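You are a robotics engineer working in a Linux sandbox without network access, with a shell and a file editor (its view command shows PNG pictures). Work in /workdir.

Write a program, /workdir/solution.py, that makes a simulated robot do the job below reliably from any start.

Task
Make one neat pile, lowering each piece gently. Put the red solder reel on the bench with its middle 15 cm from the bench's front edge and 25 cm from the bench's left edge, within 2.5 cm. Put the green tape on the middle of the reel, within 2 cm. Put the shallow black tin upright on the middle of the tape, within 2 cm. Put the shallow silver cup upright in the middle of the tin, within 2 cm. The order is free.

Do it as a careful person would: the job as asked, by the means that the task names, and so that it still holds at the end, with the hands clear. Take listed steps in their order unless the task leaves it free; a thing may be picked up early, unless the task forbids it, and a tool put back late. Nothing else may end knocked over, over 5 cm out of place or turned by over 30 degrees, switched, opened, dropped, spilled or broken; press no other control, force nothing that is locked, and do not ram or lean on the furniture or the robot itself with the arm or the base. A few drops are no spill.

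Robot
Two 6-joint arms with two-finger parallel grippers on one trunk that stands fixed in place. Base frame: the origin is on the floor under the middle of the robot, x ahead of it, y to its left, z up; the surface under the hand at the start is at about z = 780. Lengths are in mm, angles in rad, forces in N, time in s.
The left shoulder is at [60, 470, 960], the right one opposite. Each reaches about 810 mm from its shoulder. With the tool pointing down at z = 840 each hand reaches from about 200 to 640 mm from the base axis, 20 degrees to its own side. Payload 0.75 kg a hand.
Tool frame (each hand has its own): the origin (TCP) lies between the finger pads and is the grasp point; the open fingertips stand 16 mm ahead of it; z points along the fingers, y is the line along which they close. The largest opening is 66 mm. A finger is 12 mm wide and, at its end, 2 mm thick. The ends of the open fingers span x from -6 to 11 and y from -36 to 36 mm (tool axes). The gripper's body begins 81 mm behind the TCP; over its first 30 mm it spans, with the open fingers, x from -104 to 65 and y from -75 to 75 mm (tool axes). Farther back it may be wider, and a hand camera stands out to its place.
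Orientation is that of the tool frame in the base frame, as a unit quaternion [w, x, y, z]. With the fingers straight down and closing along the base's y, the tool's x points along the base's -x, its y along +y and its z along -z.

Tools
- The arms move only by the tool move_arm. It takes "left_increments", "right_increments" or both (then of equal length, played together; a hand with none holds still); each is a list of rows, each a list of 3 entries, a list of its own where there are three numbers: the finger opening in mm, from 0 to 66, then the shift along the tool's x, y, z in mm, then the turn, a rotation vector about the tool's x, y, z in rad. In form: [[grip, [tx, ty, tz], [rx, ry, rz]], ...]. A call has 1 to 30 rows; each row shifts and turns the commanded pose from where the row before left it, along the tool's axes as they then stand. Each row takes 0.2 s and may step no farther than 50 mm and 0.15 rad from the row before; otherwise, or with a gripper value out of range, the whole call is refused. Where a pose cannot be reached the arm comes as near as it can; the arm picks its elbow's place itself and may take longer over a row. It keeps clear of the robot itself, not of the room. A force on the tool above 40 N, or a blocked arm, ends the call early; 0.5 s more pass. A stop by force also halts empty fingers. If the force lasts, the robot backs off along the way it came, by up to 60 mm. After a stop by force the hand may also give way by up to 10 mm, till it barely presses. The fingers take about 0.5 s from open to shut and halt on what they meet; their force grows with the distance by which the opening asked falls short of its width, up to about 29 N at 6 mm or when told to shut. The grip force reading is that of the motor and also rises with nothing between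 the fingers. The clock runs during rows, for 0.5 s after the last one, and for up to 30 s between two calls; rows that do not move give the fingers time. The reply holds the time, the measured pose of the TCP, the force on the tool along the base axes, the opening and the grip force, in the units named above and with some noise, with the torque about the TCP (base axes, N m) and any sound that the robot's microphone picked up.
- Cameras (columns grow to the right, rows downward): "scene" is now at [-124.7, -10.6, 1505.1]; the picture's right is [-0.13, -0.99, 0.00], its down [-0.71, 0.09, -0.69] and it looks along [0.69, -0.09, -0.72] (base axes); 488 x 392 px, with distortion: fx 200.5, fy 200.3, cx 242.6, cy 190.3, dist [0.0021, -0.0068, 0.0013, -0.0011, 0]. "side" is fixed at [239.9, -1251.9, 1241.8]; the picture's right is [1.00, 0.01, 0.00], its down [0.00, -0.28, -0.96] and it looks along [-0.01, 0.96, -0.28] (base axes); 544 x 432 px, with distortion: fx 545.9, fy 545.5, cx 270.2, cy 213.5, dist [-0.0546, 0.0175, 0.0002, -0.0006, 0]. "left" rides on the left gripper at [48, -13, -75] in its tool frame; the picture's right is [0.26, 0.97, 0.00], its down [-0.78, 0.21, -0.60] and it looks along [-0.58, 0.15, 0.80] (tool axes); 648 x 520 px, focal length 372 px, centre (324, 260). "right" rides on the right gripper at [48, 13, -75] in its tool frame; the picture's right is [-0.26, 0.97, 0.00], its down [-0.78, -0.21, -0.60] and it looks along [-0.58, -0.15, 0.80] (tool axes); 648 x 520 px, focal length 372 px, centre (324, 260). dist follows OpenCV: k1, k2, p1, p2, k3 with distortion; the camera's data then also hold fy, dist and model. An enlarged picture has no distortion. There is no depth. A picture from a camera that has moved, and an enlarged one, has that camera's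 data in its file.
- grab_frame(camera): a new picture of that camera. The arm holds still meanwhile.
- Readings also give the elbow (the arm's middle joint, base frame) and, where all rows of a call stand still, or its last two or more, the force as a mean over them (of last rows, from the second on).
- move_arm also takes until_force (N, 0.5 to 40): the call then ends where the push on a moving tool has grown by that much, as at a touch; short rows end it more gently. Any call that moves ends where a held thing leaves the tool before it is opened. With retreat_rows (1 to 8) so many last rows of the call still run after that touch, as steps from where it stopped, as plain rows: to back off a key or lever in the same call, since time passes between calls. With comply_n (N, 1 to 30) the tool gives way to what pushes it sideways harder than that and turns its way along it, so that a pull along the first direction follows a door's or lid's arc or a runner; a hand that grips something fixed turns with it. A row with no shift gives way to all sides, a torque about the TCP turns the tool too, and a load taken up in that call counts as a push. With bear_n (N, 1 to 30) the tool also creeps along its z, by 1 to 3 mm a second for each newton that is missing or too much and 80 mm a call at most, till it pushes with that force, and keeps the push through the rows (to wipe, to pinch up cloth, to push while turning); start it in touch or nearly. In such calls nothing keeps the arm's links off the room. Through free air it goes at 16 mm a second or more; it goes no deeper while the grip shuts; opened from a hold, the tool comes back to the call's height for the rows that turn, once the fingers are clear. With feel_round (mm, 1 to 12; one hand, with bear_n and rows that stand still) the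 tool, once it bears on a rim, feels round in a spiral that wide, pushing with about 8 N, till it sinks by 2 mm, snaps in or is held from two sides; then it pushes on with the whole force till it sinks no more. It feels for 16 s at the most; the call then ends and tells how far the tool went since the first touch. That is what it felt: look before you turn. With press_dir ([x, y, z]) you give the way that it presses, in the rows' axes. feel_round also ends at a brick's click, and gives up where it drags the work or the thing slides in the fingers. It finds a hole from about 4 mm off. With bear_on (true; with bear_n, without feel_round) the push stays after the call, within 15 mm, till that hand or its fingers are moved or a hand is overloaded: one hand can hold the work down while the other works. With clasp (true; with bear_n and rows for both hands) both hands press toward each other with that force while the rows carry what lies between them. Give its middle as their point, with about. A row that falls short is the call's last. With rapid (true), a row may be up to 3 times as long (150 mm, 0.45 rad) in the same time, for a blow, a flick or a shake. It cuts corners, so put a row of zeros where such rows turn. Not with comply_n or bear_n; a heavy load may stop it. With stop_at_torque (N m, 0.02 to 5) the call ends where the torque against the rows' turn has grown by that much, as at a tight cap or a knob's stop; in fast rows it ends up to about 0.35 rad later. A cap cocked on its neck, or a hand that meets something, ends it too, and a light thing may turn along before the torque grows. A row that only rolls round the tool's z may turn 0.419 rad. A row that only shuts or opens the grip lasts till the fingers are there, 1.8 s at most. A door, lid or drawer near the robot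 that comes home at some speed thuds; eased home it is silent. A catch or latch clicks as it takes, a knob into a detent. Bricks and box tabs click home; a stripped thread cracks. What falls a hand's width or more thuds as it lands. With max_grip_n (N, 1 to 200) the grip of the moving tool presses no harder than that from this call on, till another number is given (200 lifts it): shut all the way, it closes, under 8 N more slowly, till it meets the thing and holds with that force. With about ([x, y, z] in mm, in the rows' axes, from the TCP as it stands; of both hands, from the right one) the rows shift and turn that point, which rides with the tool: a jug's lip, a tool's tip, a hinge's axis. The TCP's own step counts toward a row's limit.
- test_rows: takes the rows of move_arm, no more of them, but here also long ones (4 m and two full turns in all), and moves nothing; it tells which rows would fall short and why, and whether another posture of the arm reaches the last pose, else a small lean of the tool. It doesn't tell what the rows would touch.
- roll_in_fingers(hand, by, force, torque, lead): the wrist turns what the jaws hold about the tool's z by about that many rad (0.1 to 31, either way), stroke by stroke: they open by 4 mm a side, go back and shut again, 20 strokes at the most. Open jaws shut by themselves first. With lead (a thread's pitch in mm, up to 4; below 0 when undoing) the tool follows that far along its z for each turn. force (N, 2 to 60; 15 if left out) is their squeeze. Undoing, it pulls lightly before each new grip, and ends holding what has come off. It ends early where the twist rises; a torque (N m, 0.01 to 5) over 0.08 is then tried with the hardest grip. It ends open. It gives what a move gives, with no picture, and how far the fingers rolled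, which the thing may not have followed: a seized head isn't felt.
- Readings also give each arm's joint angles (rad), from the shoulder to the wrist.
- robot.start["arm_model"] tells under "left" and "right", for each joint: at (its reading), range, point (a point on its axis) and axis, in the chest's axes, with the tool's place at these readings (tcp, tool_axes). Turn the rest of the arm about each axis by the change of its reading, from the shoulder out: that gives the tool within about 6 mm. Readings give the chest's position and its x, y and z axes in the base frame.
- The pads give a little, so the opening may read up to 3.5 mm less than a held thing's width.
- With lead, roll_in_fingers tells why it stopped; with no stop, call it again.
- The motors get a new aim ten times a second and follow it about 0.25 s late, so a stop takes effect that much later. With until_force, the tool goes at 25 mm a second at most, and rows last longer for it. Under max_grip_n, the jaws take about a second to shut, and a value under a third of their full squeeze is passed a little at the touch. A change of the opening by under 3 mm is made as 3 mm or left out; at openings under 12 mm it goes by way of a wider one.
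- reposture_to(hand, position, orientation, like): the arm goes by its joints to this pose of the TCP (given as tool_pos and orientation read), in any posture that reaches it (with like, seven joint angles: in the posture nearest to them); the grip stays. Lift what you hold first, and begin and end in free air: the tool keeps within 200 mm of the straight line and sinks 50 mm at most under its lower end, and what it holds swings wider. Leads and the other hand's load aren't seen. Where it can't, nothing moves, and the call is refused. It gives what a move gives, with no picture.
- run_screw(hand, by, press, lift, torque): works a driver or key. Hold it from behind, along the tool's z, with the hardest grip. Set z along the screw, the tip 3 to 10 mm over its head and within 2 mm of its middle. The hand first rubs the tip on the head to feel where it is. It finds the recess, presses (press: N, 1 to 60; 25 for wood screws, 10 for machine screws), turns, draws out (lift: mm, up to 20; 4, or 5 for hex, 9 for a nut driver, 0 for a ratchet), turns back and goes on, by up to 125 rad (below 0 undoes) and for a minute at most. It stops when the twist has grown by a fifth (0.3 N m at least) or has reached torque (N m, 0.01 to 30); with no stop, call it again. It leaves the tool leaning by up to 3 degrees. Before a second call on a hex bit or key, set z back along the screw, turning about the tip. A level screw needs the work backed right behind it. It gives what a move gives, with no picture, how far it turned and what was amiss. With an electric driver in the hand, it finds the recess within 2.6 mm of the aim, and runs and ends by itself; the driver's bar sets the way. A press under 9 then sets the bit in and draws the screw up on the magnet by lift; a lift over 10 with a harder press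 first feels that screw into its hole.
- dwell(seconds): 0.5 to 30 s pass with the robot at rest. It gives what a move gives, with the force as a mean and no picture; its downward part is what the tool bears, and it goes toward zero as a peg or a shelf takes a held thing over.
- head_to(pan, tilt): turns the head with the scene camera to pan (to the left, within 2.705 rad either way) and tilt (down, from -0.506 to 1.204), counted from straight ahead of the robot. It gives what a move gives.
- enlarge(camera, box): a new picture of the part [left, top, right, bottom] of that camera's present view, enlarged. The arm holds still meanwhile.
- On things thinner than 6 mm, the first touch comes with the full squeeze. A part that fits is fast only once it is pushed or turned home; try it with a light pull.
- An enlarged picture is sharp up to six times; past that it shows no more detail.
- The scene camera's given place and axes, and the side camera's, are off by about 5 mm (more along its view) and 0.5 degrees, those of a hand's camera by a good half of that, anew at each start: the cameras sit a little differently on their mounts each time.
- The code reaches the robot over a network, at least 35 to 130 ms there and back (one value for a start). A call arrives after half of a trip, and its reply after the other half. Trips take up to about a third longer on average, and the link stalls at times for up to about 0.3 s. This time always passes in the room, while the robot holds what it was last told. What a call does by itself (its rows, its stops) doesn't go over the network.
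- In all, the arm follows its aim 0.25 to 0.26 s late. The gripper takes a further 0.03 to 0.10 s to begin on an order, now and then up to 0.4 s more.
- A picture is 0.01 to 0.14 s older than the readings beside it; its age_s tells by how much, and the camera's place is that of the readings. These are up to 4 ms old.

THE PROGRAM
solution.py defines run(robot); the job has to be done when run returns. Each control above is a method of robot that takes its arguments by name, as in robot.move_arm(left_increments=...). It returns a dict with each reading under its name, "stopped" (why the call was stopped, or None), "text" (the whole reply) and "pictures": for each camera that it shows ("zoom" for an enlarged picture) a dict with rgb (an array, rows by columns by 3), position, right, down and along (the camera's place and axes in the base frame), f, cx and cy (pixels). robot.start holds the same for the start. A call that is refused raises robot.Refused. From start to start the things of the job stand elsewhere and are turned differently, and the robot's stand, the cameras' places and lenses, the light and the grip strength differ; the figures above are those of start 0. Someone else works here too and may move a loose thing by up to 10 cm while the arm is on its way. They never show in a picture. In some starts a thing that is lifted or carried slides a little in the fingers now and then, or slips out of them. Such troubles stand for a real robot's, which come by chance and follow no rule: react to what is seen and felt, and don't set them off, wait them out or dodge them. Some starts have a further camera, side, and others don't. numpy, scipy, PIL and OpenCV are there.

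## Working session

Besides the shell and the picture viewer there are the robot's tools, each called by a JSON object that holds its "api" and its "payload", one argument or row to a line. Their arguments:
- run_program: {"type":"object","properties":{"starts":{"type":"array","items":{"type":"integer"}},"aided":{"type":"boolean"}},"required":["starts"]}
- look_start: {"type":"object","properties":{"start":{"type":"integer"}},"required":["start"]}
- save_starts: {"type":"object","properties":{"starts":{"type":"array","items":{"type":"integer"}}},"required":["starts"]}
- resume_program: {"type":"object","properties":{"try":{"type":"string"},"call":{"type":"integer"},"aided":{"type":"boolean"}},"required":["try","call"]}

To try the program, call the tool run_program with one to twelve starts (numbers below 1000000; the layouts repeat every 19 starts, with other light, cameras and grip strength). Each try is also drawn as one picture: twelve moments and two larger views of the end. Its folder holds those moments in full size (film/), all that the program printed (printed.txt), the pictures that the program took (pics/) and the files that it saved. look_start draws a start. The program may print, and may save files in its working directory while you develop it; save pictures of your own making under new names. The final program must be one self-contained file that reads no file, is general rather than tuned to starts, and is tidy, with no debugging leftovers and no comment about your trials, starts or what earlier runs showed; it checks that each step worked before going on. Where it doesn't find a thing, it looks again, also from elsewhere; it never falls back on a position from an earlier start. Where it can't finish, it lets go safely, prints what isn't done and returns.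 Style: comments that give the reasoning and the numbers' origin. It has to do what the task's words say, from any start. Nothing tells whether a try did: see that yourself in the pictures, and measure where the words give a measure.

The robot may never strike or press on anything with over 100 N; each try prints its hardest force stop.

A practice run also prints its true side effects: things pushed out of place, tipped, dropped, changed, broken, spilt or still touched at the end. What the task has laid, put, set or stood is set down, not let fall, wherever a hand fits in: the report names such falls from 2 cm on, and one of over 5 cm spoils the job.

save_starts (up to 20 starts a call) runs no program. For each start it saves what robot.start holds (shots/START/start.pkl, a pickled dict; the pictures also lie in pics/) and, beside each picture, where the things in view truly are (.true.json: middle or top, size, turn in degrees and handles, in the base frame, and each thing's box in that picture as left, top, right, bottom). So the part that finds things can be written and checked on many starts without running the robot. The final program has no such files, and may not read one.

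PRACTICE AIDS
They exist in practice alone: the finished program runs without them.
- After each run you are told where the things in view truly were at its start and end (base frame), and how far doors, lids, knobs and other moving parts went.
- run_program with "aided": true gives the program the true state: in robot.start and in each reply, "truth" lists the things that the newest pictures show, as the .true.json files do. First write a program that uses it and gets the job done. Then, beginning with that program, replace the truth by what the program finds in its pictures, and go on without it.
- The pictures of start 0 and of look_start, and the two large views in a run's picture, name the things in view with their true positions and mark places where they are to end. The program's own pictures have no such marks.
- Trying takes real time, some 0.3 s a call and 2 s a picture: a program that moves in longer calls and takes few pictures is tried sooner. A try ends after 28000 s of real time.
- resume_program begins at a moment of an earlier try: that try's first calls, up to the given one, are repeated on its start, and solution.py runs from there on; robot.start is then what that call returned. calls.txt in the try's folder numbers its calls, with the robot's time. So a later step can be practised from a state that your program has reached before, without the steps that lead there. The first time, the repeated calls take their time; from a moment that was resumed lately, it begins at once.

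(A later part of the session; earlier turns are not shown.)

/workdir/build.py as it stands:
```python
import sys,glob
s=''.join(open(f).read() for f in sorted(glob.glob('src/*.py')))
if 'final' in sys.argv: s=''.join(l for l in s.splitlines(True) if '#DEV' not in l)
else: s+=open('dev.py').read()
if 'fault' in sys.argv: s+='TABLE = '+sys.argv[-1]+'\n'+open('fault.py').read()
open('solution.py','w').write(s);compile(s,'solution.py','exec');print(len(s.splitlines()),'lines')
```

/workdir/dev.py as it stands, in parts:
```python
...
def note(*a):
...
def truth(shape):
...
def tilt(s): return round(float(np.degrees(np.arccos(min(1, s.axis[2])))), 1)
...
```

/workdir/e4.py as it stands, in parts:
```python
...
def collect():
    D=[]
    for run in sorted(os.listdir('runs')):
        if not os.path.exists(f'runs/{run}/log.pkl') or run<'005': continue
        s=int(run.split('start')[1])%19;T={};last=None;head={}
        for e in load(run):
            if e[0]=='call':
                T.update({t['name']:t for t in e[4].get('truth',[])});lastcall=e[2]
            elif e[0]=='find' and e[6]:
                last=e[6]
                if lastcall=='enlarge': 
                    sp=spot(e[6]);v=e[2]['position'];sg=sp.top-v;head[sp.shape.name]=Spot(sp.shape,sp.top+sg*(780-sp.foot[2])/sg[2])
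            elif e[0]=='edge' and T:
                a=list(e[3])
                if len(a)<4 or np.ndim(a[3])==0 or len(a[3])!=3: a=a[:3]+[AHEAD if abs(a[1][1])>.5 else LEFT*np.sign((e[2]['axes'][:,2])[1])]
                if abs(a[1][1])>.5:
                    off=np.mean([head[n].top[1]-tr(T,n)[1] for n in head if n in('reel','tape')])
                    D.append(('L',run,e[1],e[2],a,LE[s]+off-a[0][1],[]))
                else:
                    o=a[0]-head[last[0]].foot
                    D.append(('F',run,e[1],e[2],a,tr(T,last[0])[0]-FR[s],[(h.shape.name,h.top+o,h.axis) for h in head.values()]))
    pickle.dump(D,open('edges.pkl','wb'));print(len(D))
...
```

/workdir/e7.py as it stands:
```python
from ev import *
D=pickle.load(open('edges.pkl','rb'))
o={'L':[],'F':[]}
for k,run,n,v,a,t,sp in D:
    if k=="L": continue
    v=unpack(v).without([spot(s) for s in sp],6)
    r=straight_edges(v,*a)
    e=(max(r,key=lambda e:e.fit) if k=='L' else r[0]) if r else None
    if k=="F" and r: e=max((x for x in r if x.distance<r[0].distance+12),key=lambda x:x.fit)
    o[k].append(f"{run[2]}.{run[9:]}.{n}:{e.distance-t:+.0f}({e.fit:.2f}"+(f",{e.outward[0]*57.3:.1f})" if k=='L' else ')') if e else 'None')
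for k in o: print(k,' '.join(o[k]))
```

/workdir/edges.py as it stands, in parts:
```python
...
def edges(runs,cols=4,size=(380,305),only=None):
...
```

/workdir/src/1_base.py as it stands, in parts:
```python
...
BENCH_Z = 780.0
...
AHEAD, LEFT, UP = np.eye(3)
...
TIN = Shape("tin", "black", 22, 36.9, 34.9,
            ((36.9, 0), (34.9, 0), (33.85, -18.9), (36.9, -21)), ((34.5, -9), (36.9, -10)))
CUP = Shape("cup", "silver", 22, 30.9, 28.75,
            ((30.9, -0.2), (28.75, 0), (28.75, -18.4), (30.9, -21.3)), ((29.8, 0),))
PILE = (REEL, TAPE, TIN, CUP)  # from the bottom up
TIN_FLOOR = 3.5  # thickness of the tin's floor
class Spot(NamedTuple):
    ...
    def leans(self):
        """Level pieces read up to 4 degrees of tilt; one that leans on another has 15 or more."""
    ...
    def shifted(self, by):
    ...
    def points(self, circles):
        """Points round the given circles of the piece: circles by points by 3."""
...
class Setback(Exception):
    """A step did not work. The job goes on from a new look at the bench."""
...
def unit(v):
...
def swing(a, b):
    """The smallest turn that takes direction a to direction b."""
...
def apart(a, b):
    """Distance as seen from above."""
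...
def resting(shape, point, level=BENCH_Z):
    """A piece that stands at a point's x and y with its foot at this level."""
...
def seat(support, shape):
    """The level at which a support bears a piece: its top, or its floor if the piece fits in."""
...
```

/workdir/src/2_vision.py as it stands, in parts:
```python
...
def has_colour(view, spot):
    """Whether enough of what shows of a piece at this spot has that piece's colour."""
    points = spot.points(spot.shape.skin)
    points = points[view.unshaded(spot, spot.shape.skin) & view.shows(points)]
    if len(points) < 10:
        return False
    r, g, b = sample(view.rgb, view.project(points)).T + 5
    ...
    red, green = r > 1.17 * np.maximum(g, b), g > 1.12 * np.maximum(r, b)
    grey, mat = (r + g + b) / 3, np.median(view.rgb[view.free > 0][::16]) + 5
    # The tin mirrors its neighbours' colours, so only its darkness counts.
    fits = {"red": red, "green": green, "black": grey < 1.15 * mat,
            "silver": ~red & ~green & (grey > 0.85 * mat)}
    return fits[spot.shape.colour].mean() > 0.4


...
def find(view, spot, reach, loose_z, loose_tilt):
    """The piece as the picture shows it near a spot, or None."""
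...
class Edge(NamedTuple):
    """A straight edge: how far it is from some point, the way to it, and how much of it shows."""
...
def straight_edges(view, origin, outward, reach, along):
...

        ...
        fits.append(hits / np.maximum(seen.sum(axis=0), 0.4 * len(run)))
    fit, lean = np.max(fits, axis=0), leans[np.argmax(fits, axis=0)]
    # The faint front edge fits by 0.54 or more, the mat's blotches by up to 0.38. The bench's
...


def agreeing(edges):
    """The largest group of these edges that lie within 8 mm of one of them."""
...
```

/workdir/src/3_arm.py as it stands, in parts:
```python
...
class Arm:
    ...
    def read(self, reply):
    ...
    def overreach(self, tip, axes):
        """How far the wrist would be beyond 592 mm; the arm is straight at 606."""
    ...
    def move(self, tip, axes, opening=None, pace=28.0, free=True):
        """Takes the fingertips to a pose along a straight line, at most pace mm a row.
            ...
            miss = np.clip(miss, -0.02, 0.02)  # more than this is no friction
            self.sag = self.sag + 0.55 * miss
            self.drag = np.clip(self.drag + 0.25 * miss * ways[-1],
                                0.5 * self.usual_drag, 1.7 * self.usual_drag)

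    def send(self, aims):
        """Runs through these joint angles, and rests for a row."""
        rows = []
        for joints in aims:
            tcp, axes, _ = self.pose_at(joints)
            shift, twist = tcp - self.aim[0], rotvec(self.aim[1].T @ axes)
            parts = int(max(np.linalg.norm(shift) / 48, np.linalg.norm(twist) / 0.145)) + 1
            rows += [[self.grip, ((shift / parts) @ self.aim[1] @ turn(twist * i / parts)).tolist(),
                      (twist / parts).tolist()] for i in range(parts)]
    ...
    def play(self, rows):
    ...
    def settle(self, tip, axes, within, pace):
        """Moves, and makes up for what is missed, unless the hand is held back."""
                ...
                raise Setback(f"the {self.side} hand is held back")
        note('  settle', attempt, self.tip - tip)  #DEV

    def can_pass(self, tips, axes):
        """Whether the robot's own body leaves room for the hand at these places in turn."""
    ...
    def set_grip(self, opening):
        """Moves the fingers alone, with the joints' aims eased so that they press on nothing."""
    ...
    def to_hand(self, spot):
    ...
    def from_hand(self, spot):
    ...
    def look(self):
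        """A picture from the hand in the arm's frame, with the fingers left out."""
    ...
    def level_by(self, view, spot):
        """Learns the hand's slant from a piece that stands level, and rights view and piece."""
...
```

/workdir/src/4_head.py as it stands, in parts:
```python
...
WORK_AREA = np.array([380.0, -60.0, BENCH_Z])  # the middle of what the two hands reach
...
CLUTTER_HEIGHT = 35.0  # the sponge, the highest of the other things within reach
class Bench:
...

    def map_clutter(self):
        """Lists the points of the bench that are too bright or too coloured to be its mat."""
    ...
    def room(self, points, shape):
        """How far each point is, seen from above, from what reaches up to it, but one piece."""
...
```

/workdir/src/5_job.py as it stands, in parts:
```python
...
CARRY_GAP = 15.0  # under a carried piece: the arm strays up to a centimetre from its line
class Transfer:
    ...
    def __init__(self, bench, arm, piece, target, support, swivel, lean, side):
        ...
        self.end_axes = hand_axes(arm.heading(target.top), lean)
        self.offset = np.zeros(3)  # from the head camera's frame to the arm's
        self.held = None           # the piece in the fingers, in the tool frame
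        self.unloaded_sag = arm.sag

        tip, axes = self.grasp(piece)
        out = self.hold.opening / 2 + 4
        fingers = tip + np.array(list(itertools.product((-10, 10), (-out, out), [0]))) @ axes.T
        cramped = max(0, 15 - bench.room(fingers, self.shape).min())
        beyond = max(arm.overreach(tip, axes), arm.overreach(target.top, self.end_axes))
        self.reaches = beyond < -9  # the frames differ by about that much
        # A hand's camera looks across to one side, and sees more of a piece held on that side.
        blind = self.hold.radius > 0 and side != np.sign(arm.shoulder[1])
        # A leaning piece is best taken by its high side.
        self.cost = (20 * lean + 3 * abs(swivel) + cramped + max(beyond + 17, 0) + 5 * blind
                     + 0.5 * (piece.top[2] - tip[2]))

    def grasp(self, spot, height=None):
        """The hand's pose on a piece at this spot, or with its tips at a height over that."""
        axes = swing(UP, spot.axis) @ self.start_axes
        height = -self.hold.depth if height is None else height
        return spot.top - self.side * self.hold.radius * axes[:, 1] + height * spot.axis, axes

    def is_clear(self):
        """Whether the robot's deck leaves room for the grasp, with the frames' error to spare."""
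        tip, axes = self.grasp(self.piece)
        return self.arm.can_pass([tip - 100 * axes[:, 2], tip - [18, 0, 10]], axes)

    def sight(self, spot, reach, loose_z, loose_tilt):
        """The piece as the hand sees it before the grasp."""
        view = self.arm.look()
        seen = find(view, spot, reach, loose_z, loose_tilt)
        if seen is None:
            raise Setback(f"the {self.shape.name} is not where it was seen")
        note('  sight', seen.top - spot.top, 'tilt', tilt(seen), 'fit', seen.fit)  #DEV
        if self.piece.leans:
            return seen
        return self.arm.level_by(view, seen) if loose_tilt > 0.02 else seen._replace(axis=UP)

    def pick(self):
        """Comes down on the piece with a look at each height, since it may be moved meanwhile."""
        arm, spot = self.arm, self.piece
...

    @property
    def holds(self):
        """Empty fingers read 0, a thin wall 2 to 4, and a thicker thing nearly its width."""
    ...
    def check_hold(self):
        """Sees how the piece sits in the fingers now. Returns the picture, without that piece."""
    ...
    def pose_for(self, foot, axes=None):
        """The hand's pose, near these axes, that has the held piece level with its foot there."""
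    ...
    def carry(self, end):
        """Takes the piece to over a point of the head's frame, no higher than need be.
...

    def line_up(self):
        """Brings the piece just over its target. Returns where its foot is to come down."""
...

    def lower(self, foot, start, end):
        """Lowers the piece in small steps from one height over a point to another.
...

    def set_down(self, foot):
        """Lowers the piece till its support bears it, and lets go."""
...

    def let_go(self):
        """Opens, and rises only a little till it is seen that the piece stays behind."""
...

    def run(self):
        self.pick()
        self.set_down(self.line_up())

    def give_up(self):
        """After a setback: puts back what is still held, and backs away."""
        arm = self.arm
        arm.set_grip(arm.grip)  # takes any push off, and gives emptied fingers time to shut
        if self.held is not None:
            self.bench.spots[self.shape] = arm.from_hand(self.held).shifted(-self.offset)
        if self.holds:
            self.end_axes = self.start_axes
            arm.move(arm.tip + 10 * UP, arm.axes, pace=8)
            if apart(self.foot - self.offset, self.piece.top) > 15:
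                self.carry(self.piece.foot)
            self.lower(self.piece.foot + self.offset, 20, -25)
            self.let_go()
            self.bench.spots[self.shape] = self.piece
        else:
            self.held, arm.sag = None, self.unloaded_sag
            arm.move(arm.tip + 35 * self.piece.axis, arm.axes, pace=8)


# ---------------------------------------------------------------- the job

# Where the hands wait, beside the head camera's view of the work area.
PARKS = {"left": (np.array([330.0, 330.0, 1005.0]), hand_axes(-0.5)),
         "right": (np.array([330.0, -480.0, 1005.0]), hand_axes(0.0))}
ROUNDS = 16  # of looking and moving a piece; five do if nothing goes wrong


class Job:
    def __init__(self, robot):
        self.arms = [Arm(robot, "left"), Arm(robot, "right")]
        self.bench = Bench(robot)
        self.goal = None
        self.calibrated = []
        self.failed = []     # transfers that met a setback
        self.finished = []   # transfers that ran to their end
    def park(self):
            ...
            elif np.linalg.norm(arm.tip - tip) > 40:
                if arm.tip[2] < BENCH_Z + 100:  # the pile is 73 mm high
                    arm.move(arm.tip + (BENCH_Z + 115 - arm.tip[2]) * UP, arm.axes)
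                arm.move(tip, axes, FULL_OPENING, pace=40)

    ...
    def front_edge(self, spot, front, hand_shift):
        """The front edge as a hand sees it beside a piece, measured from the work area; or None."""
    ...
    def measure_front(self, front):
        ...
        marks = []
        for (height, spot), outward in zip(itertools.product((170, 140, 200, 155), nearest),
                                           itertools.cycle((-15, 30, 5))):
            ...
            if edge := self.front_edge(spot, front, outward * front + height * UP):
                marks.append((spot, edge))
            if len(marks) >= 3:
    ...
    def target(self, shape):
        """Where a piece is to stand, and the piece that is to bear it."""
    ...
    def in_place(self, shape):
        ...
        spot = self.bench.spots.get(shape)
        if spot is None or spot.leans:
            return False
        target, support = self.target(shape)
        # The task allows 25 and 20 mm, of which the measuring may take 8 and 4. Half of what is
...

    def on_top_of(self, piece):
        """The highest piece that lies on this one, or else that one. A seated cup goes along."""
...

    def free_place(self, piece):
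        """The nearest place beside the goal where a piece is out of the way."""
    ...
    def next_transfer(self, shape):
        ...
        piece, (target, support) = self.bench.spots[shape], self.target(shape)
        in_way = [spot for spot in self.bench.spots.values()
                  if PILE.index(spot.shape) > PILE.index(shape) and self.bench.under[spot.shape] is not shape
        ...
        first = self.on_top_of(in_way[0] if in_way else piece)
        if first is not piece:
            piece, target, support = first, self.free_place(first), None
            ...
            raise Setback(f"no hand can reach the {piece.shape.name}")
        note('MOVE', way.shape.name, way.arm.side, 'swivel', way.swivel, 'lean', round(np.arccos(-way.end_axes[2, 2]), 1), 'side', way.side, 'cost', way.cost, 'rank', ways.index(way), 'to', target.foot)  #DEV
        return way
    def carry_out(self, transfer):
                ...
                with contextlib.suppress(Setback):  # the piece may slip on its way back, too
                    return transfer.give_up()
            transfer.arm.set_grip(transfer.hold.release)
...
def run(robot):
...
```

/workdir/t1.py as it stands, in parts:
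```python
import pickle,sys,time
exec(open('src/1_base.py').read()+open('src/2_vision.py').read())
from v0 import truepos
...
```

```bash
cd /workdir && python3 - <<'E'
def rep(f,*pairs):
    s=open(f).read()
    for a,b in pairs:
        if isinstance(a,tuple): i=s.index(a[0]);j=s.index(a[1],i);s=s[:i]+b+s[j:]
        else:
            assert s.count(a)==1,a
            s=s.replace(a,b)
    open(f,'w').write(s)
rep('src/1_base.py',("(30.9, -21.3)), ((29.8, 0),))","(30.9, -21.3)),\n            ((12, -18.4), (22, -18.4), (28.75, -9)))"))
rep('src/2_vision.py',
("""    # The tin mirrors its neighbours' colours, so only its darkness counts.
""","""    # The tin mirrors its neighbours' colours, so only its darkness counts. Its floor has nearly
    # the cup's outline, but up to 0.96 of the mat's brightness, where the cup has 1.1 to 3.
"""),("(grey > 0.85 * mat)","(grey > 1.03 * mat)"),
(("    fit, lean = np.max(fits, axis=0)","def agreeing"),'''    fits, edges = np.array(fits), []
    while fits.max() > 0.46:  # the faint front edge has 0.54 or more, the mat's blotches 0.38
        i, j = np.unravel_index(fits.argmax(), fits.shape)
        # The bench's edges are rounded, and darken about 4 mm before they end.
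        edges.append(Edge(out[j] / np.hypot(1, leans[i]) + 4, unit(outward - leans[i] * along),
                          fits[i, j]))
        # Lines that cross or touch this one have only borrowed from it.
        first, last = (out - out[j] + (leans[:, None] - leans[i]) * end for end in run[[0, -1]])
        fits[(first * last <= 0) | (np.minimum(abs(first), abs(last)) < 3)] = 0
    return sorted(edges, key=lambda edge: edge.distance)


'''))
rep('src/3_arm.py',
(("        sag = self.sag\n        for attempt","        note('  settle'"),'''        sag = self.sag
        for attempt in range(4):
            self.move(tip, axes, pace=pace)
            miss = self.tip - tip
            if np.linalg.norm(miss) < within:
                break
            # Stiff joints give in after a try or two. Something under the hand does not.
            if (attempt and miss[2] > within + 5) or (
                    attempt == 3 and np.linalg.norm(miss) > within + 5):
                self.sag = sag
                raise Setback(f"the {self.side} hand is held back")
'''))
rep('src/4_head.py',
('''    def map_clutter(self):''','''    def loose_pieces(self):
        """All pieces but a cup that sits in the tin, which can only go where the tin goes."""
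        return [spot for spot in self.spots.values()
                if spot.leans or (spot.shape, self.under[spot.shape]) != (CUP, TIN)]

    def on_top_of(self, piece):
        """The highest piece that stands or leans on this one, or else that one itself."""
        for spot in self.loose_pieces():
            overlaps = apart(spot.top, piece.top) < spot.shape.outer + piece.shape.outer
            if spot.top[2] > piece.top[2] and (
                    overlaps if spot.leans else self.under[spot.shape] is piece.shape):
                return self.on_top_of(spot)
        return piece

    def way_out(self, piece):
        """The sideways step that takes a piece 12 mm clear of higher ones, before it is lifted."""
        steps = [max(spot.shape.outer + piece.shape.outer + 12 - apart(piece.top, spot.top), 0)
                 * unit((piece.top - spot.top) * [1, 1, 0])
                 for spot in self.loose_pieces() if spot.top[2] > piece.top[2] + 3]
        return max(steps, key=np.linalg.norm, default=np.zeros(3))

    def map_clutter(self):'''))
rep('src/5_job.py',
(("        self.offset = np.zeros(3)  # from","    @property\n    def holds"),'''        self.offset = np.zeros(3)  # from the head camera's frame to the arm's
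        self.held = None           # the piece in the fingers, in the tool frame
        self.unloaded_sag = arm.sag

        tip, axes = self.grasp(piece, self.start_axes)
        # The fingers' outer corners, at their tips and 40 mm further up.
        corners = np.array([(x * wide, y * (self.hold.opening / 2 + thick), -up)
                            for wide, thick, up in ((10, 4, 0), (24, 25, 40))
                            for x in (-1, 1) for y in (-1, 1)])
        cramped = max(0, 15 - bench.room(tip + corners @ axes.T, self.shape).min())
        beyond = max(arm.overreach(tip, axes), arm.overreach(target.top, self.end_axes))
        self.reaches = beyond < -9  # the frames differ by about that much
        # In a nearly straight arm, the joints' friction reads as a force that can stop it.
        stretched = max(beyond + 30, 0)
        # A hand's camera looks across to one side, and sees more of a piece held on that side.
        blind = self.hold.radius > 0 and side != np.sign(arm.shoulder[1])
        low = piece.top[2] - tip[2]  # a leaning piece is best taken by its high side
        self.cost = 20 * lean + 3 * abs(swivel) + cramped + 5 * blind + (stretched + low) / 2

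    def grasp(self, spot, axes, height=None):
        """The hand's pose on a piece at this spot, or with its tips at a height over that.

        axes are those that the hand would have if the piece were level.
        """
        axes = swing(UP, spot.axis) @ axes
        height = -self.hold.depth if height is None else height
        return spot.top - self.side * self.hold.radius * axes[:, 1] + height * spot.axis, axes

    def is_clear(self):
        """Whether the robot's deck leaves room for the grasp, with the frames' error to spare."""
        tip, axes = self.grasp(self.piece, self.start_axes)
        return self.arm.can_pass([tip - 100 * axes[:, 2], tip - [18, 0, 10]], axes)

    def sight(self, spot, reach, loose_z, loose_tilt):
        """A piece as the empty hand sees it."""
        view = self.arm.look()
        seen = find(view, spot, reach, loose_z, loose_tilt)
        if seen is None:
            raise Setback(f"the {spot.shape.name} is not where it was seen")
        note('  sight', spot.shape.name, seen.top - spot.top, 'tilt', tilt(seen), 'fit', seen.fit)  #DEV
        if spot.leans:
            return seen
        return self.arm.level_by(view, seen) if loose_tilt > 0.02 else seen._replace(axis=UP)

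    def approach(self, piece, level_axes):
        """Brings the hand 35 mm over a piece that the head has seen; returns it as seen there."""
        # From back along the fingers and a little nearer, all of the piece is in the picture.
        _, axes = self.grasp(piece, level_axes)
        self.arm.move(piece.top + axes @ [20, 0, -90], axes, self.hold.opening)
        spot = self.sight(piece, 45, 8, 0.07)
        tip, axes = self.grasp(spot, level_axes, 0)
        self.arm.move(tip - 35 * axes[:, 2], axes)
        return self.sight(spot, 12, 4, 0.03)

    def pick(self):
        """Comes down on the piece with a look at each height, since it may be moved meanwhile."""
        arm, axes = self.arm, self.start_axes
        spot = self.approach(self.piece, axes)
        arm.settle(*self.grasp(spot, axes, 8), 2.5, pace=12)
        spot = self.sight(spot, 6, 2, 0.01)
        if apart(arm.tip, self.grasp(spot, axes, 8)[0]) > 1.8:
            arm.settle(*self.grasp(spot, axes, 8), 1.8, pace=12)
        arm.settle(*self.grasp(spot, axes), 2.5, pace=5)
        spot = self.sight(spot, 6, 2, 0.01)
        self.offset, self.unloaded_sag = spot.top - self.piece.top, arm.sag
        note('  at grasp', arm.to_hand(spot).top, 'offset', self.offset)  #DEV
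        arm.set_grip(0)
        self.held = arm.to_hand(spot)
        self.held.top[1] = self.side * self.hold.radius  # shutting draws the piece there
        note('  shut', arm.opening, self.held.top)  #DEV
        if not self.holds:
            raise Setback(f"the fingers did not get the {self.shape.name}")
        aside = self.bench.way_out(self.piece)
        tip = arm.tip + aside
        if aside.any():
            arm.settle(tip + 3 * UP, arm.axes, 5, pace=5)
        arm.settle(tip + 16 * UP, arm.axes, 5, pace=8)
        self.check_hold()
        if self.depth < 0.55 * self.hold.depth:
            raise Setback(f"the {self.shape.name} has slid too far in the fingers")

'''),
(("    def line_up(self):","    def lower(self"),''),
(("    def set_down(self, foot):","    def let_go"),'''    def set_down(self, foot, doubt):
        """Lowers the piece till it is borne, at a level that is known within doubt."""
        self.arm.settle(*self.pose_for(foot + doubt * UP), 2.5, pace=8)
        touch = self.lower(foot, doubt - 2.5, -doubt - 6)
        if touch is None or touch > doubt + 6:
            raise Setback(f"the {self.shape.name} did not come down on its place")

    def set_in(self, tin, view):
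        """Lowers the cup into the tin, where it has only 2 mm of play."""
        for _ in range(5):
            # From close above, the tin's near rim shows beside the cup.
            tin = (find(view, tin, 7, 1, 0.005) or tin)._replace(axis=UP)
            note('  miss', tin.top - self.foot, tin.fit, 'true', truth(TIN) - truth(CUP))  #DEV
            if apart(self.foot, tin.top) < 1.2 and self.foot[2] < tin.top[2] + 8:
                break
            self.arm.settle(*self.pose_for(tin.top + 5 * UP), 1.0, pace=6)
            view = self.check_hold()
        # A fingertip between cup and tin wedges there, or shoves the tin as it opens. So the
        # tips stop at the tin's rim, and the cup slides the last few mm inside the tin.
        foot = resting(CUP, tin.top, seat(tin, CUP)).foot
        end = max(self.depth + tin.top[2] - foot[2] - CUP.height + 0.5, -3)
        self.lower(foot, end + 7.5, end)

'''),
(("    def run(self):\n        self.pick()","# ---------------------------------------------------------------- the job"),'''    def run(self):
        arm, support = self.arm, self.support
        if support:
            # The held piece will hide its support, so that is looked at first, and from the
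            # posture of setting down: the arm's errors are then the same both times.
            seen, slant = self.approach(support, self.end_axes), arm.slant
            self.pick()
            self.offset, arm.slant = seen.top - support.top, slant
        else:
            self.pick()
        self.carry(self.target.foot)
        view = self.check_hold()
        if support and support.shape is TIN:
            self.set_in(seen, view)
        else:  # the bench's level is only carried over from the grasp
            self.set_down(self.target.foot + self.offset, doubt=5 if support else 10)
        self.let_go()
        self.bench.spots[self.shape] = self.target

    def give_up(self, free_place):
        """After a setback: sets what is still held down at a free place, and backs away."""
        arm = self.arm
        arm.set_grip(arm.grip)  # takes any push off, and gives emptied fingers time to shut
        if self.held is not None:
            self.bench.spots[self.shape] = arm.from_hand(self.held).shifted(-self.offset)
        if self.holds:
            place, self.end_axes = free_place(self.bench.spots[self.shape]), arm.axes
            arm.move(arm.tip + 10 * UP, arm.axes, pace=8)
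            self.carry(place.foot)
            self.lower(place.foot + self.offset, 15, -25)
            self.let_go()
            self.bench.spots[self.shape] = place
        else:
            self.held, arm.sag = None, self.unloaded_sag
            arm.move(arm.tip + 35 * self.piece.axis, arm.axes, pace=8)


'''),
("ROUNDS = 16","ROUNDS = 24"),
('''                if arm.tip[2] < BENCH_Z + 100:  # the pile is 73 mm high
                    arm.move(arm.tip + (BENCH_Z + 115 - arm.tip[2]) * UP, arm.axes)
''','''                tops = [spot.top[2] for spot in self.bench.spots.values()]
                rise = max(tops + [BENCH_Z + CLUTTER_HEIGHT]) + CARRY_GAP - arm.tip[2]
                if rise > 3:
                    arm.move(arm.tip + (rise + 10) * UP, arm.axes)
'''),
(("        for (height, spot), outward in zip(","                marks.append((spot, edge))"),'''        for (height, spot), aside in zip(itertools.product((170, 140, 200, 155), nearest),
                                         itertools.cycle((5, -15, -5))):
            # The edge shows best between the fingers. It is beyond the nearest piece's rim.
            guess = np.median([edge.distance for _, edge in marks]
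                              or (nearest[0].top - WORK_AREA) @ front + 30)
            outward = guess + aside - (spot.top - WORK_AREA) @ front
            if edge := self.front_edge(spot, front, outward * front + height * UP):
'''),
('''        if spot is None or spot.leans:
            return False
''','''        if spot is None or spot.leans or (shape is CUP and spot.fit < 0.55):
            return False  # the cup is in plain view on top of the pile, so it has to fit well
'''),
(("    def on_top_of(self, piece):","    def free_place"),''),
(("        in_way = [spot for spot","        if first is not piece"),'''        in_way = [spot for spot in self.bench.loose_pieces()
                  if PILE.index(spot.shape) > PILE.index(shape)
                  and apart(spot.top, target.top) < spot.shape.outer + shape.outer + 8
                  and spot.points([(spot.shape.outer, 0)])[..., 2].max() > target.foot[2] - 3]
        first = self.bench.on_top_of(in_way[0] if in_way else piece)
'''),
("return transfer.give_up()","return transfer.give_up(self.free_place)"),
("round(np.arccos(-way.end_axes[2, 2]), 1)","round(np.arccos(min(1, -way.end_axes[2, 2])), 1)"),
)
E
python3 build.py; sed -i 's/^    if k=="L": continue/    pass/' e7.py; python3 - <<'E'
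import re
s=open('/workdir/e4.py').read().replace("a=list(e[3])","a=list(e[3])")
E
python3 e4.py; time python3 e7.py | sed 's/[0-9]*\.[0-9]*\.[0-9]*://g; s/([^)]*)//g'
```

```text
1250 lines
145
L +1 -2 -1 +4 +2 -2 -3 +1 -2 +2 +2 -1 -1 -2 -2 -2 -2 +0 -0 -1 -1 -1 +1 +1 +1 -0 -0 -0 +1 +1 +1 +1 +3 +1 +3 +3 +4 +3 +2 +3 -1 -1 +0 +1 +1 +1 -3 -3 -3 +3 +3 +3 +3 +3 +3 +2 +2 +2 -0 -0 -0 -0 -0 -0
F +5 +5 -2 +2 -4 -0 -0 -0 None +2 +1 -1 +1 +4 +1 -1 +1 +5 -3 -5 +4 -4 +7 -10 -4 +3 -0 -4 -1 -2 +2 +5 +2 -4 -4 +5 +5 +6 -4 -4 +4 -3 -2 +1 +6 +3 +1 +4 -4 -4 +3 -3 +1 -4 +1 +1 +5 -3 -5 +6 -1 -4 -1 -6 -1 +2 +7 -2 +4 +3 -17 -3 +1 -1 -4 +1 -3 -4 -5 +4 -3
real	2m37.765s
user	2m36.904s
sys	0m0.960s
```

```bash
cd /workdir && ls && wc -l src/* solution.py && cat src/1_base.py src/2_vision.py
```

```text
G.pkl
an1.py
an2.py
an3.py
an4.py
an5.py
an6.py
build.py
c1.py
chk.py
dev.py
e2.py
e3.py
e4.py
e5.py
e6.py
e7.py
edges.pkl
edges.py
ev.py
fault.py
fits.pkl
kin.py
lib0.py
mkprobe.py
mont.py
obs.pkl
p1.py
pics
runs
shots
slides.py
solution.py
src
start0
t1.py
t2.py
t3.py
t4.py
tab.py
v0.py
   121 src/1_base.py
   244 src/2_vision.py
   226 src/3_arm.py
   137 src/4_head.py
   471 src/5_job.py
  1250 solution.py
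  2449 total
"""Piles the solder reel, the tape, the tin and the cup at the asked place on the bench.

Before every move the head camera finds all four pieces, and the next move follows from what
it sees. So each step is checked, and a piece that slipped or was moved is simply taken again.

The arms' readings are off by up to a centimetre and some degrees, so every grasp and every
setting down is steered by the hand's own camera. All pieces are round and of known size:
fitting their circles to the edges of one picture gives their place and their tilt.

Lengths are in mm and angles in rad.
"""
import contextlib
import copy
import itertools
from typing import NamedTuple

import cv2
import numpy as np
from scipy.ndimage import maximum_filter, minimum_filter, uniform_filter1d
from scipy.spatial import cKDTree
from scipy.spatial.transform import Rotation

BENCH_Z = 780.0
FROM_FRONT, FROM_LEFT = 150.0, 250.0  # the place that the task gives for the reel
AHEAD, LEFT, UP = np.eye(3)


class Shape(NamedTuple):
    """A round piece. Circles are (radius, height over its top), measured in close pictures."""
    name: str
    colour: str
    height: float
    outer: float
    inner: float
    edges: tuple  # circles that show as edges
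    skin: tuple   # circles on which its colour shows


REEL = Shape("reel", "red", 28, 27.8, 7.5,
             ((27.8, 0), (7.5, 0), (27.8, -26.5)), ((18, 0), (26.5, -26)))
TAPE = Shape("tape", "green", 19, 30.9, 17,
             ((30.9, 0), (20.3, 0), (17, 0), (17, -18.9), (30.9, -19)), ((25.5, 0), (30.9, -14)))
TIN = Shape("tin", "black", 22, 36.9, 34.9,
            ((36.9, 0), (34.9, 0), (33.85, -18.9), (36.9, -21)), ((34.5, -9), (36.9, -10)))
CUP = Shape("cup", "silver", 22, 30.9, 28.75,
            ((30.9, -0.2), (28.75, 0), (28.75, -18.4), (30.9, -21.3)),
            ((12, -18.4), (22, -18.4), (28.75, -9)))
PILE = (REEL, TAPE, TIN, CUP)  # from the bottom up
TIN_FLOOR = 3.5  # thickness of the tin's floor


class Spot(NamedTuple):
    """Where a piece is: the middle of its top, its axis, and how well a picture bears it out."""
    shape: Shape
    top: np.ndarray
    axis: np.ndarray = UP
    fit: float = 0.0

    @property
    def foot(self):
        return self.top - self.shape.height * self.axis

    @property
    def leans(self):
        """Level pieces read up to 4 degrees of tilt; one that leans on another has 15 or more."""
        return self.axis[2] < np.cos(np.radians(9))

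    def shifted(self, by):
        return self._replace(top=self.top + by)

    def points(self, circles):
        """Points round the given circles of the piece: circles by points by 3."""
        axes = swing(UP, self.axis)
        return np.array([self.top + (r * RING + h * UP) @ axes.T for r, h in circles])


class Setback(Exception):
    """A step did not work. The job goes on from a new look at the bench."""


# ---------------------------------------------------------------- geometry

ANGLES = np.linspace(0, 2 * np.pi, 120, endpoint=False)
RING = np.column_stack([np.cos(ANGLES), np.sin(ANGLES), 0 * ANGLES])


def unit(v):
    return v / (np.linalg.norm(v, axis=-1, keepdims=True) + 1e-12)


def turn(rotvec):
    return Rotation.from_rotvec(rotvec).as_matrix()


def rotvec(matrix):
    return Rotation.from_matrix(matrix).as_rotvec()


def swing(a, b):
    """The smallest turn that takes direction a to direction b."""
    across = np.cross(a, b)
    return turn(unit(across) * np.arctan2(np.linalg.norm(across), a @ b))


def apart(a, b):
    """Distance as seen from above."""
    return np.linalg.norm((a - b)[..., :2], axis=-1)


def resting(shape, point, level=BENCH_Z):
    """A piece that stands at a point's x and y with its foot at this level."""
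    return Spot(shape, np.array([point[0], point[1], level + shape.height]))


def seat(support, shape):
    """The level at which a support bears a piece: its top, or its floor if the piece fits in."""
    if support.shape is TIN and shape.outer < TIN.inner:
        return support.foot[2] + TIN_FLOOR
    return support.top[2]


# ---------------------------------------------------------------- pictures

def sample(image, pixels):
    """The image's values at an array of pixel positions; zero outside the image."""
    flat = pixels.reshape(-1, 2).astype(np.float32)
    # remap takes at most 32767 rows and columns, so the list is folded.
    folded = np.concatenate([flat, np.zeros((-len(flat) % 1000, 2), np.float32)])
    values = cv2.remap(image, folded.reshape(-1, 1000, 2), None, cv2.INTER_LINEAR)
    return values.reshape(len(folded), -1)[:len(flat)].reshape(pixels.shape[:-1] + image.shape[2:])


def gradients(rgb, blur):
    """Slopes along x and y as a share of the local brightness, so that shade does not matter."""
    smooth = cv2.GaussianBlur(rgb, (0, 0), blur)
    level = cv2.GaussianBlur(smooth.mean(axis=2), (0, 0), 6)[..., None] + 15
    return cv2.Sobel(smooth, -1, 1, 0) / (8 * level), cv2.Sobel(smooth, -1, 0, 1) / (8 * level)


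GRAIN = 0.02  # slopes up to this come from the mat's weave and the camera's grain


def edge_field(rgb, blur):
    """Each edge's direction as a doubled angle, so that light-to-dark and dark-to-light agree."""
    gx, gy = gradients(rgb, blur)
    strength = (gx ** 2 + gy ** 2).mean(axis=2, keepdims=True) + GRAIN ** 2
    return np.dstack([(gx ** 2 - gy ** 2).mean(axis=2), (2 * gx * gy).mean(axis=2)]) / strength


class View:
    """A picture without distortion, and the pose of its camera."""

    def __init__(self, picture):
        self.rgb = np.asarray(picture["rgb"], np.float32)
        self.position = np.array(picture["position"], float)
        self.axes = turn(rotvec(np.column_stack([picture[k] for k in ("right", "down", "along")])))
        self.f = picture["f"]
        self.centre = np.array([picture["cx"], picture["cy"]]) - 0.5
        self.gx, self.gy = gradients(self.rgb, 0.7)
        self.free = np.zeros(self.rgb.shape[:2], np.float32)  # 1 where nothing is in the way
        self.free[3:-3, 3:-3] = 1

    def project(self, points):
        local = (points - self.position) @ self.axes
        return self.centre + self.f * local[..., :2] / np.maximum(local[..., 2:], 1)

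    def scale(self, point):
        """Pixels per mm at a point."""
        return self.f / max((point - self.position) @ self.axes[:, 2], 1)

    def turn_about(self, point, rotation):
        self.position = point + rotation @ (self.position - point)
        self.axes = rotation @ self.axes

    def hide(self, points):
        """Leaves the outline of these points, and 3 pixels round it, out of later fits."""
        hull = cv2.convexHull(self.project(points).reshape(-1, 2).round().astype(np.int32))
        cv2.fillConvexPoly(self.free, hull, 0)
        cv2.polylines(self.free, [hull], True, 0, 6)

    def without(self, spots, margin=0.0):
        """This view with these pieces left out of later fits."""
        view = copy.copy(self)
        view.free = self.free.copy()
        for spot in spots:
            radius = spot.shape.outer + margin
            view.hide(spot.points([(radius, 0), (radius, -spot.shape.height)]))
        return view

    def shows(self, points):
        return sample(self.free, self.project(points)) > 0.99

    def unshaded(self, spot, circles):
        """Which points of these circles the piece itself leaves in sight."""
        eye = (self.position - spot.top) @ swing(UP, spot.axis)
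        rows = []
        for r, h in circles:
            ray = eye - (r * RING + h * UP)
            at_top = apart(r * RING, ray * h / ray[:, 2:])  # where the ray passes the top
            if h > -1:
                rows.append(np.ones(len(RING), bool))
            elif r <= spot.shape.inner:
                rows.append(at_top < spot.shape.inner - 0.7)
            else:
                rows.append((at_top > spot.shape.outer + 0.7) & ((ray * RING).sum(axis=1) > 0))
        return np.array(rows)


def normals(pixels):
    along = unit(np.roll(pixels, -1, axis=1) - np.roll(pixels, 1, axis=1))
    return np.stack([along[..., 1], -along[..., 0]], axis=-1)


def edge_peaks(view, pixels, span):
    """Looks across projected circles: the offsets tried, and how surely an edge lies at each."""
    across = normals(pixels)[:, :, None]
    offsets = np.arange(-span, span + 0.1, 0.5)
    probes = pixels[:, :, None] + across * offsets[:, None]
    gx, gy = sample(view.gx, probes), sample(view.gy, probes)
    right = uniform_filter1d(gx * across[..., :1] + gy * across[..., 1:], 3, axis=1, mode="wrap")
    right = (right ** 2).mean(axis=-1)
    wrong = ((gx * across[..., 1:] - gy * across[..., :1]) ** 2).mean(axis=-1)
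    peak = right >= maximum_filter(right, (1, 1, 3))
    sure = right / (right + 4 * wrong + GRAIN ** 2) * peak * (sample(view.free, probes) > 0.99)
    return offsets, sure.reshape(-1, len(offsets))


def refine(view, spot, loose_z, loose_tilt):
    """Pulls a piece's circles onto the edges near them, through ever narrower windows.

    loose_z and loose_tilt tell how far its height and its axis are in doubt. The fit that
    comes back is the share of its visible circles that lies on edges.
    """
    circles, axes = spot.shape.edges, swing(UP, spot.axis)
    prior = np.diag(np.array([20, 20, loose_z, loose_tilt, loose_tilt], float) ** -2)

    def posed(x):
        return Spot(spot.shape, spot.top + x[:3], axes @ unit(np.array([x[3], x[4], 1])))

    x = np.zeros(5)
    for window in (1.6, 1.1, 0.8, 0.55, 0.4, 0.3):  # mm; the thin walls are 2 mm wide
        window = max(window * view.scale(spot.top), 0.8)
        points = posed(x).points(circles)
        pixels = view.project(points)
        seen = (view.unshaded(posed(x), circles) & view.shows(points)).ravel()
        offsets, sure = edge_peaks(view, pixels, np.ceil(3 * window + 1))
        moved = np.array([view.project(posed(x + 1e-3 * e).points(circles)) for e in np.eye(5)])
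        slopes = 1e3 * ((moved - pixels) * normals(pixels)).sum(axis=-1).reshape(5, -1).T
        step = np.zeros(5)
        for _ in range(8):
            pull = sure * np.exp(-0.5 * ((offsets - (slopes @ step)[:, None]) / window) ** 2)
            total = pull.sum(axis=1) + 1e-9
            # Three neighbours share one smoothed slope, so each counts a third.
            weight = seen * total / (total + 0.5) / (3 * window ** 2)
            step = np.linalg.solve(slopes.T @ (slopes * weight[:, None]) + prior,
                                   slopes.T @ (weight * (pull @ offsets) / total) - prior @ x)
        x += step
    return posed(x)._replace(fit=(pull.max(axis=1) * seen).sum() / max(seen.sum(), 35))


def search(view, poses, reach, keep=3):
    """The likeliest places of a piece on a grid within reach (in x, y) of any of these poses."""
    reach = np.broadcast_to(reach, 2)
    pitch = max(1.0, np.sqrt(reach.prod()) / 100)
    field = edge_field(view.rgb, max(0.7, 0.5 * pitch * view.scale(poses[0].top)))
    field = np.dstack([field * view.free[..., None], view.free])
    xs, ys = (np.arange(-r, r + 0.1, pitch) for r in reach)
    shifts = np.stack(np.meshgrid(xs, ys, [0.0], indexing="ij"), axis=-1)[:, :, 0]
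    found = []
    for pose in poses:
        points = pose.points(pose.shape.edges)
        chosen = view.unshaded(pose, pose.shape.edges) & (np.arange(len(RING)) % 3 == 0)
        sums = np.zeros(shifts.shape[:2] + (2,))
        for point, (nx, ny) in zip(points[chosen], normals(view.project(points))[chosen]):
            values = sample(field, view.project(point + shifts))
            sums += values @ np.array([[nx * nx - ny * ny, 0], [2 * nx * ny, 0], [0, 1]])
        score = sums[..., 0] / (sums[..., 1] + 15)  # the 15 holds back scraps of a circle
        peaks = np.argwhere(score >= maximum_filter(score, 5))
        peaks = sorted(map(tuple, peaks), key=lambda i: -score[i])[:4 * keep]
        found += [pose.shifted(shifts[i])._replace(fit=score[i]) for i in peaks]
    found.sort(key=lambda place: -place.fit)
    if reach.max() > 12:  # any nearer, no other thing can be taken for the piece
        found = (place for place in found if has_colour(view, place))
    return list(itertools.islice(found, keep))


def has_colour(view, spot):
    """Whether enough of what shows of a piece at this spot has that piece's colour."""
    points = spot.points(spot.shape.skin)
    points = points[view.unshaded(spot, spot.shape.skin) & view.shows(points)]
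    if len(points) < 10:
        return False
    r, g, b = sample(view.rgb, view.project(points)).T + 5
    # Glare pales red and green to a lead of 20 %; a colour cast gives the mat up to 10 %.
    red, green = r > 1.17 * np.maximum(g, b), g > 1.12 * np.maximum(r, b)
    grey, mat = (r + g + b) / 3, np.median(view.rgb[view.free > 0][::16]) + 5
    # The tin mirrors its neighbours' colours, so only its darkness counts. Its floor has nearly
    # the cup's outline, but up to 0.96 of the mat's brightness, where the cup has 1.1 to 3.
    fits = {"red": red, "green": green, "black": grey < 1.15 * mat,
            "silver": ~red & ~green & (grey > 1.03 * mat)}
    return fits[spot.shape.colour].mean() > 0.4


GOOD_FIT = 0.44  # pieces score 0.5 to 0.95, chance patterns up to 0.35


def find(view, spot, reach, loose_z, loose_tilt):
    """The piece as the picture shows it near a spot, or None."""
    sight = spot.top - view.position
    # Heights and tilts are tried in steps that move the rim by what refine can take up.
    steps = round(0.5 * loose_z * view.scale(spot.top) * spot.shape.outer / np.linalg.norm(sight))
    depths = np.arange(-steps, steps + 1) * 1.5 * loose_z / max(steps, 1)
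    slopes = [(a, b) for a, b in itertools.product(np.arange(-5, 6) / 5, repeat=2)
              if np.hypot(a, b) <= 2 * loose_tilt]
    axes = swing(UP, spot.axis)
    poses = [Spot(spot.shape, spot.top + depth * unit(sight), axes @ unit(np.array([a, b, 1])))
             for depth in depths for a, b in slopes]
    places = [refine(view, place, loose_z, loose_tilt)
              for place in search(view, poses, reach, 3 if len(slopes) == 1 else 8)]
    return max((place for place in places
                if place.fit > GOOD_FIT and abs(place.top[2] - spot.top[2]) < 2.5 * loose_z + 1),
               key=lambda place: place.fit, default=None)


class Edge(NamedTuple):
    """A straight edge: how far it is from some point, the way to it, and how much of it shows."""
    distance: float
    outward: np.ndarray
    fit: float


def straight_edges(view, origin, outward, reach, along):
    """The long straight edges met on going outward from a point on the bench's top, in turn.

    They are looked at from 80 mm before that point to 240 mm after it, in the direction along.
    """
    along = unit(along - (along @ outward) * outward)
    out, run = np.arange(reach), np.arange(-80, 240, 2)[:, None]
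    leans = np.arange(-0.16, 0.161, 0.005)  # the bench's turn and the camera's error together
    fits = []
    for lean in leans:
        grid = origin + (out + lean * run)[..., None] * outward + run[..., None] * along
        # Blurring 30 mm along the line and 2.5 across it wipes out the mat's weave.
        slope, _ = gradients(cv2.blur(sample(view.rgb, view.project(grid)), (1, 15)), 2.5)
        strength = (slope ** 2).mean(axis=2)
        sure = strength / (strength + GRAIN ** 2) * (strength >= maximum_filter(strength, (1, 5)))
        seen = minimum_filter(view.shows(grid), (15, 9))
        hits = (maximum_filter(sure, (1, 3)) * seen).sum(axis=0)
        fits.append(hits / np.maximum(seen.sum(axis=0), 0.4 * len(run)))
    fits, edges = np.array(fits), []
    while fits.max() > 0.46:  # the faint front edge has 0.54 or more, the mat's blotches 0.38
        i, j = np.unravel_index(fits.argmax(), fits.shape)
        # The bench's edges are rounded, and darken about 4 mm before they end.
        edges.append(Edge(out[j] / np.hypot(1, leans[i]) + 4, unit(outward - leans[i] * along),
                          fits[i, j]))
        # Lines that cross or touch this one have only borrowed from it.
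        first, last = (out - out[j] + (leans[:, None] - leans[i]) * end for end in run[[0, -1]])
        fits[(first * last <= 0) | (np.minimum(abs(first), abs(last)) < 3)] = 0
    return sorted(edges, key=lambda edge: edge.distance)


def agreeing(edges):
    """The largest group of these edges that lie within 8 mm of one of them."""
    return max(([other for other in edges if abs(other.distance - edge.distance) < 8]
                for edge in edges), key=len, default=[])
```

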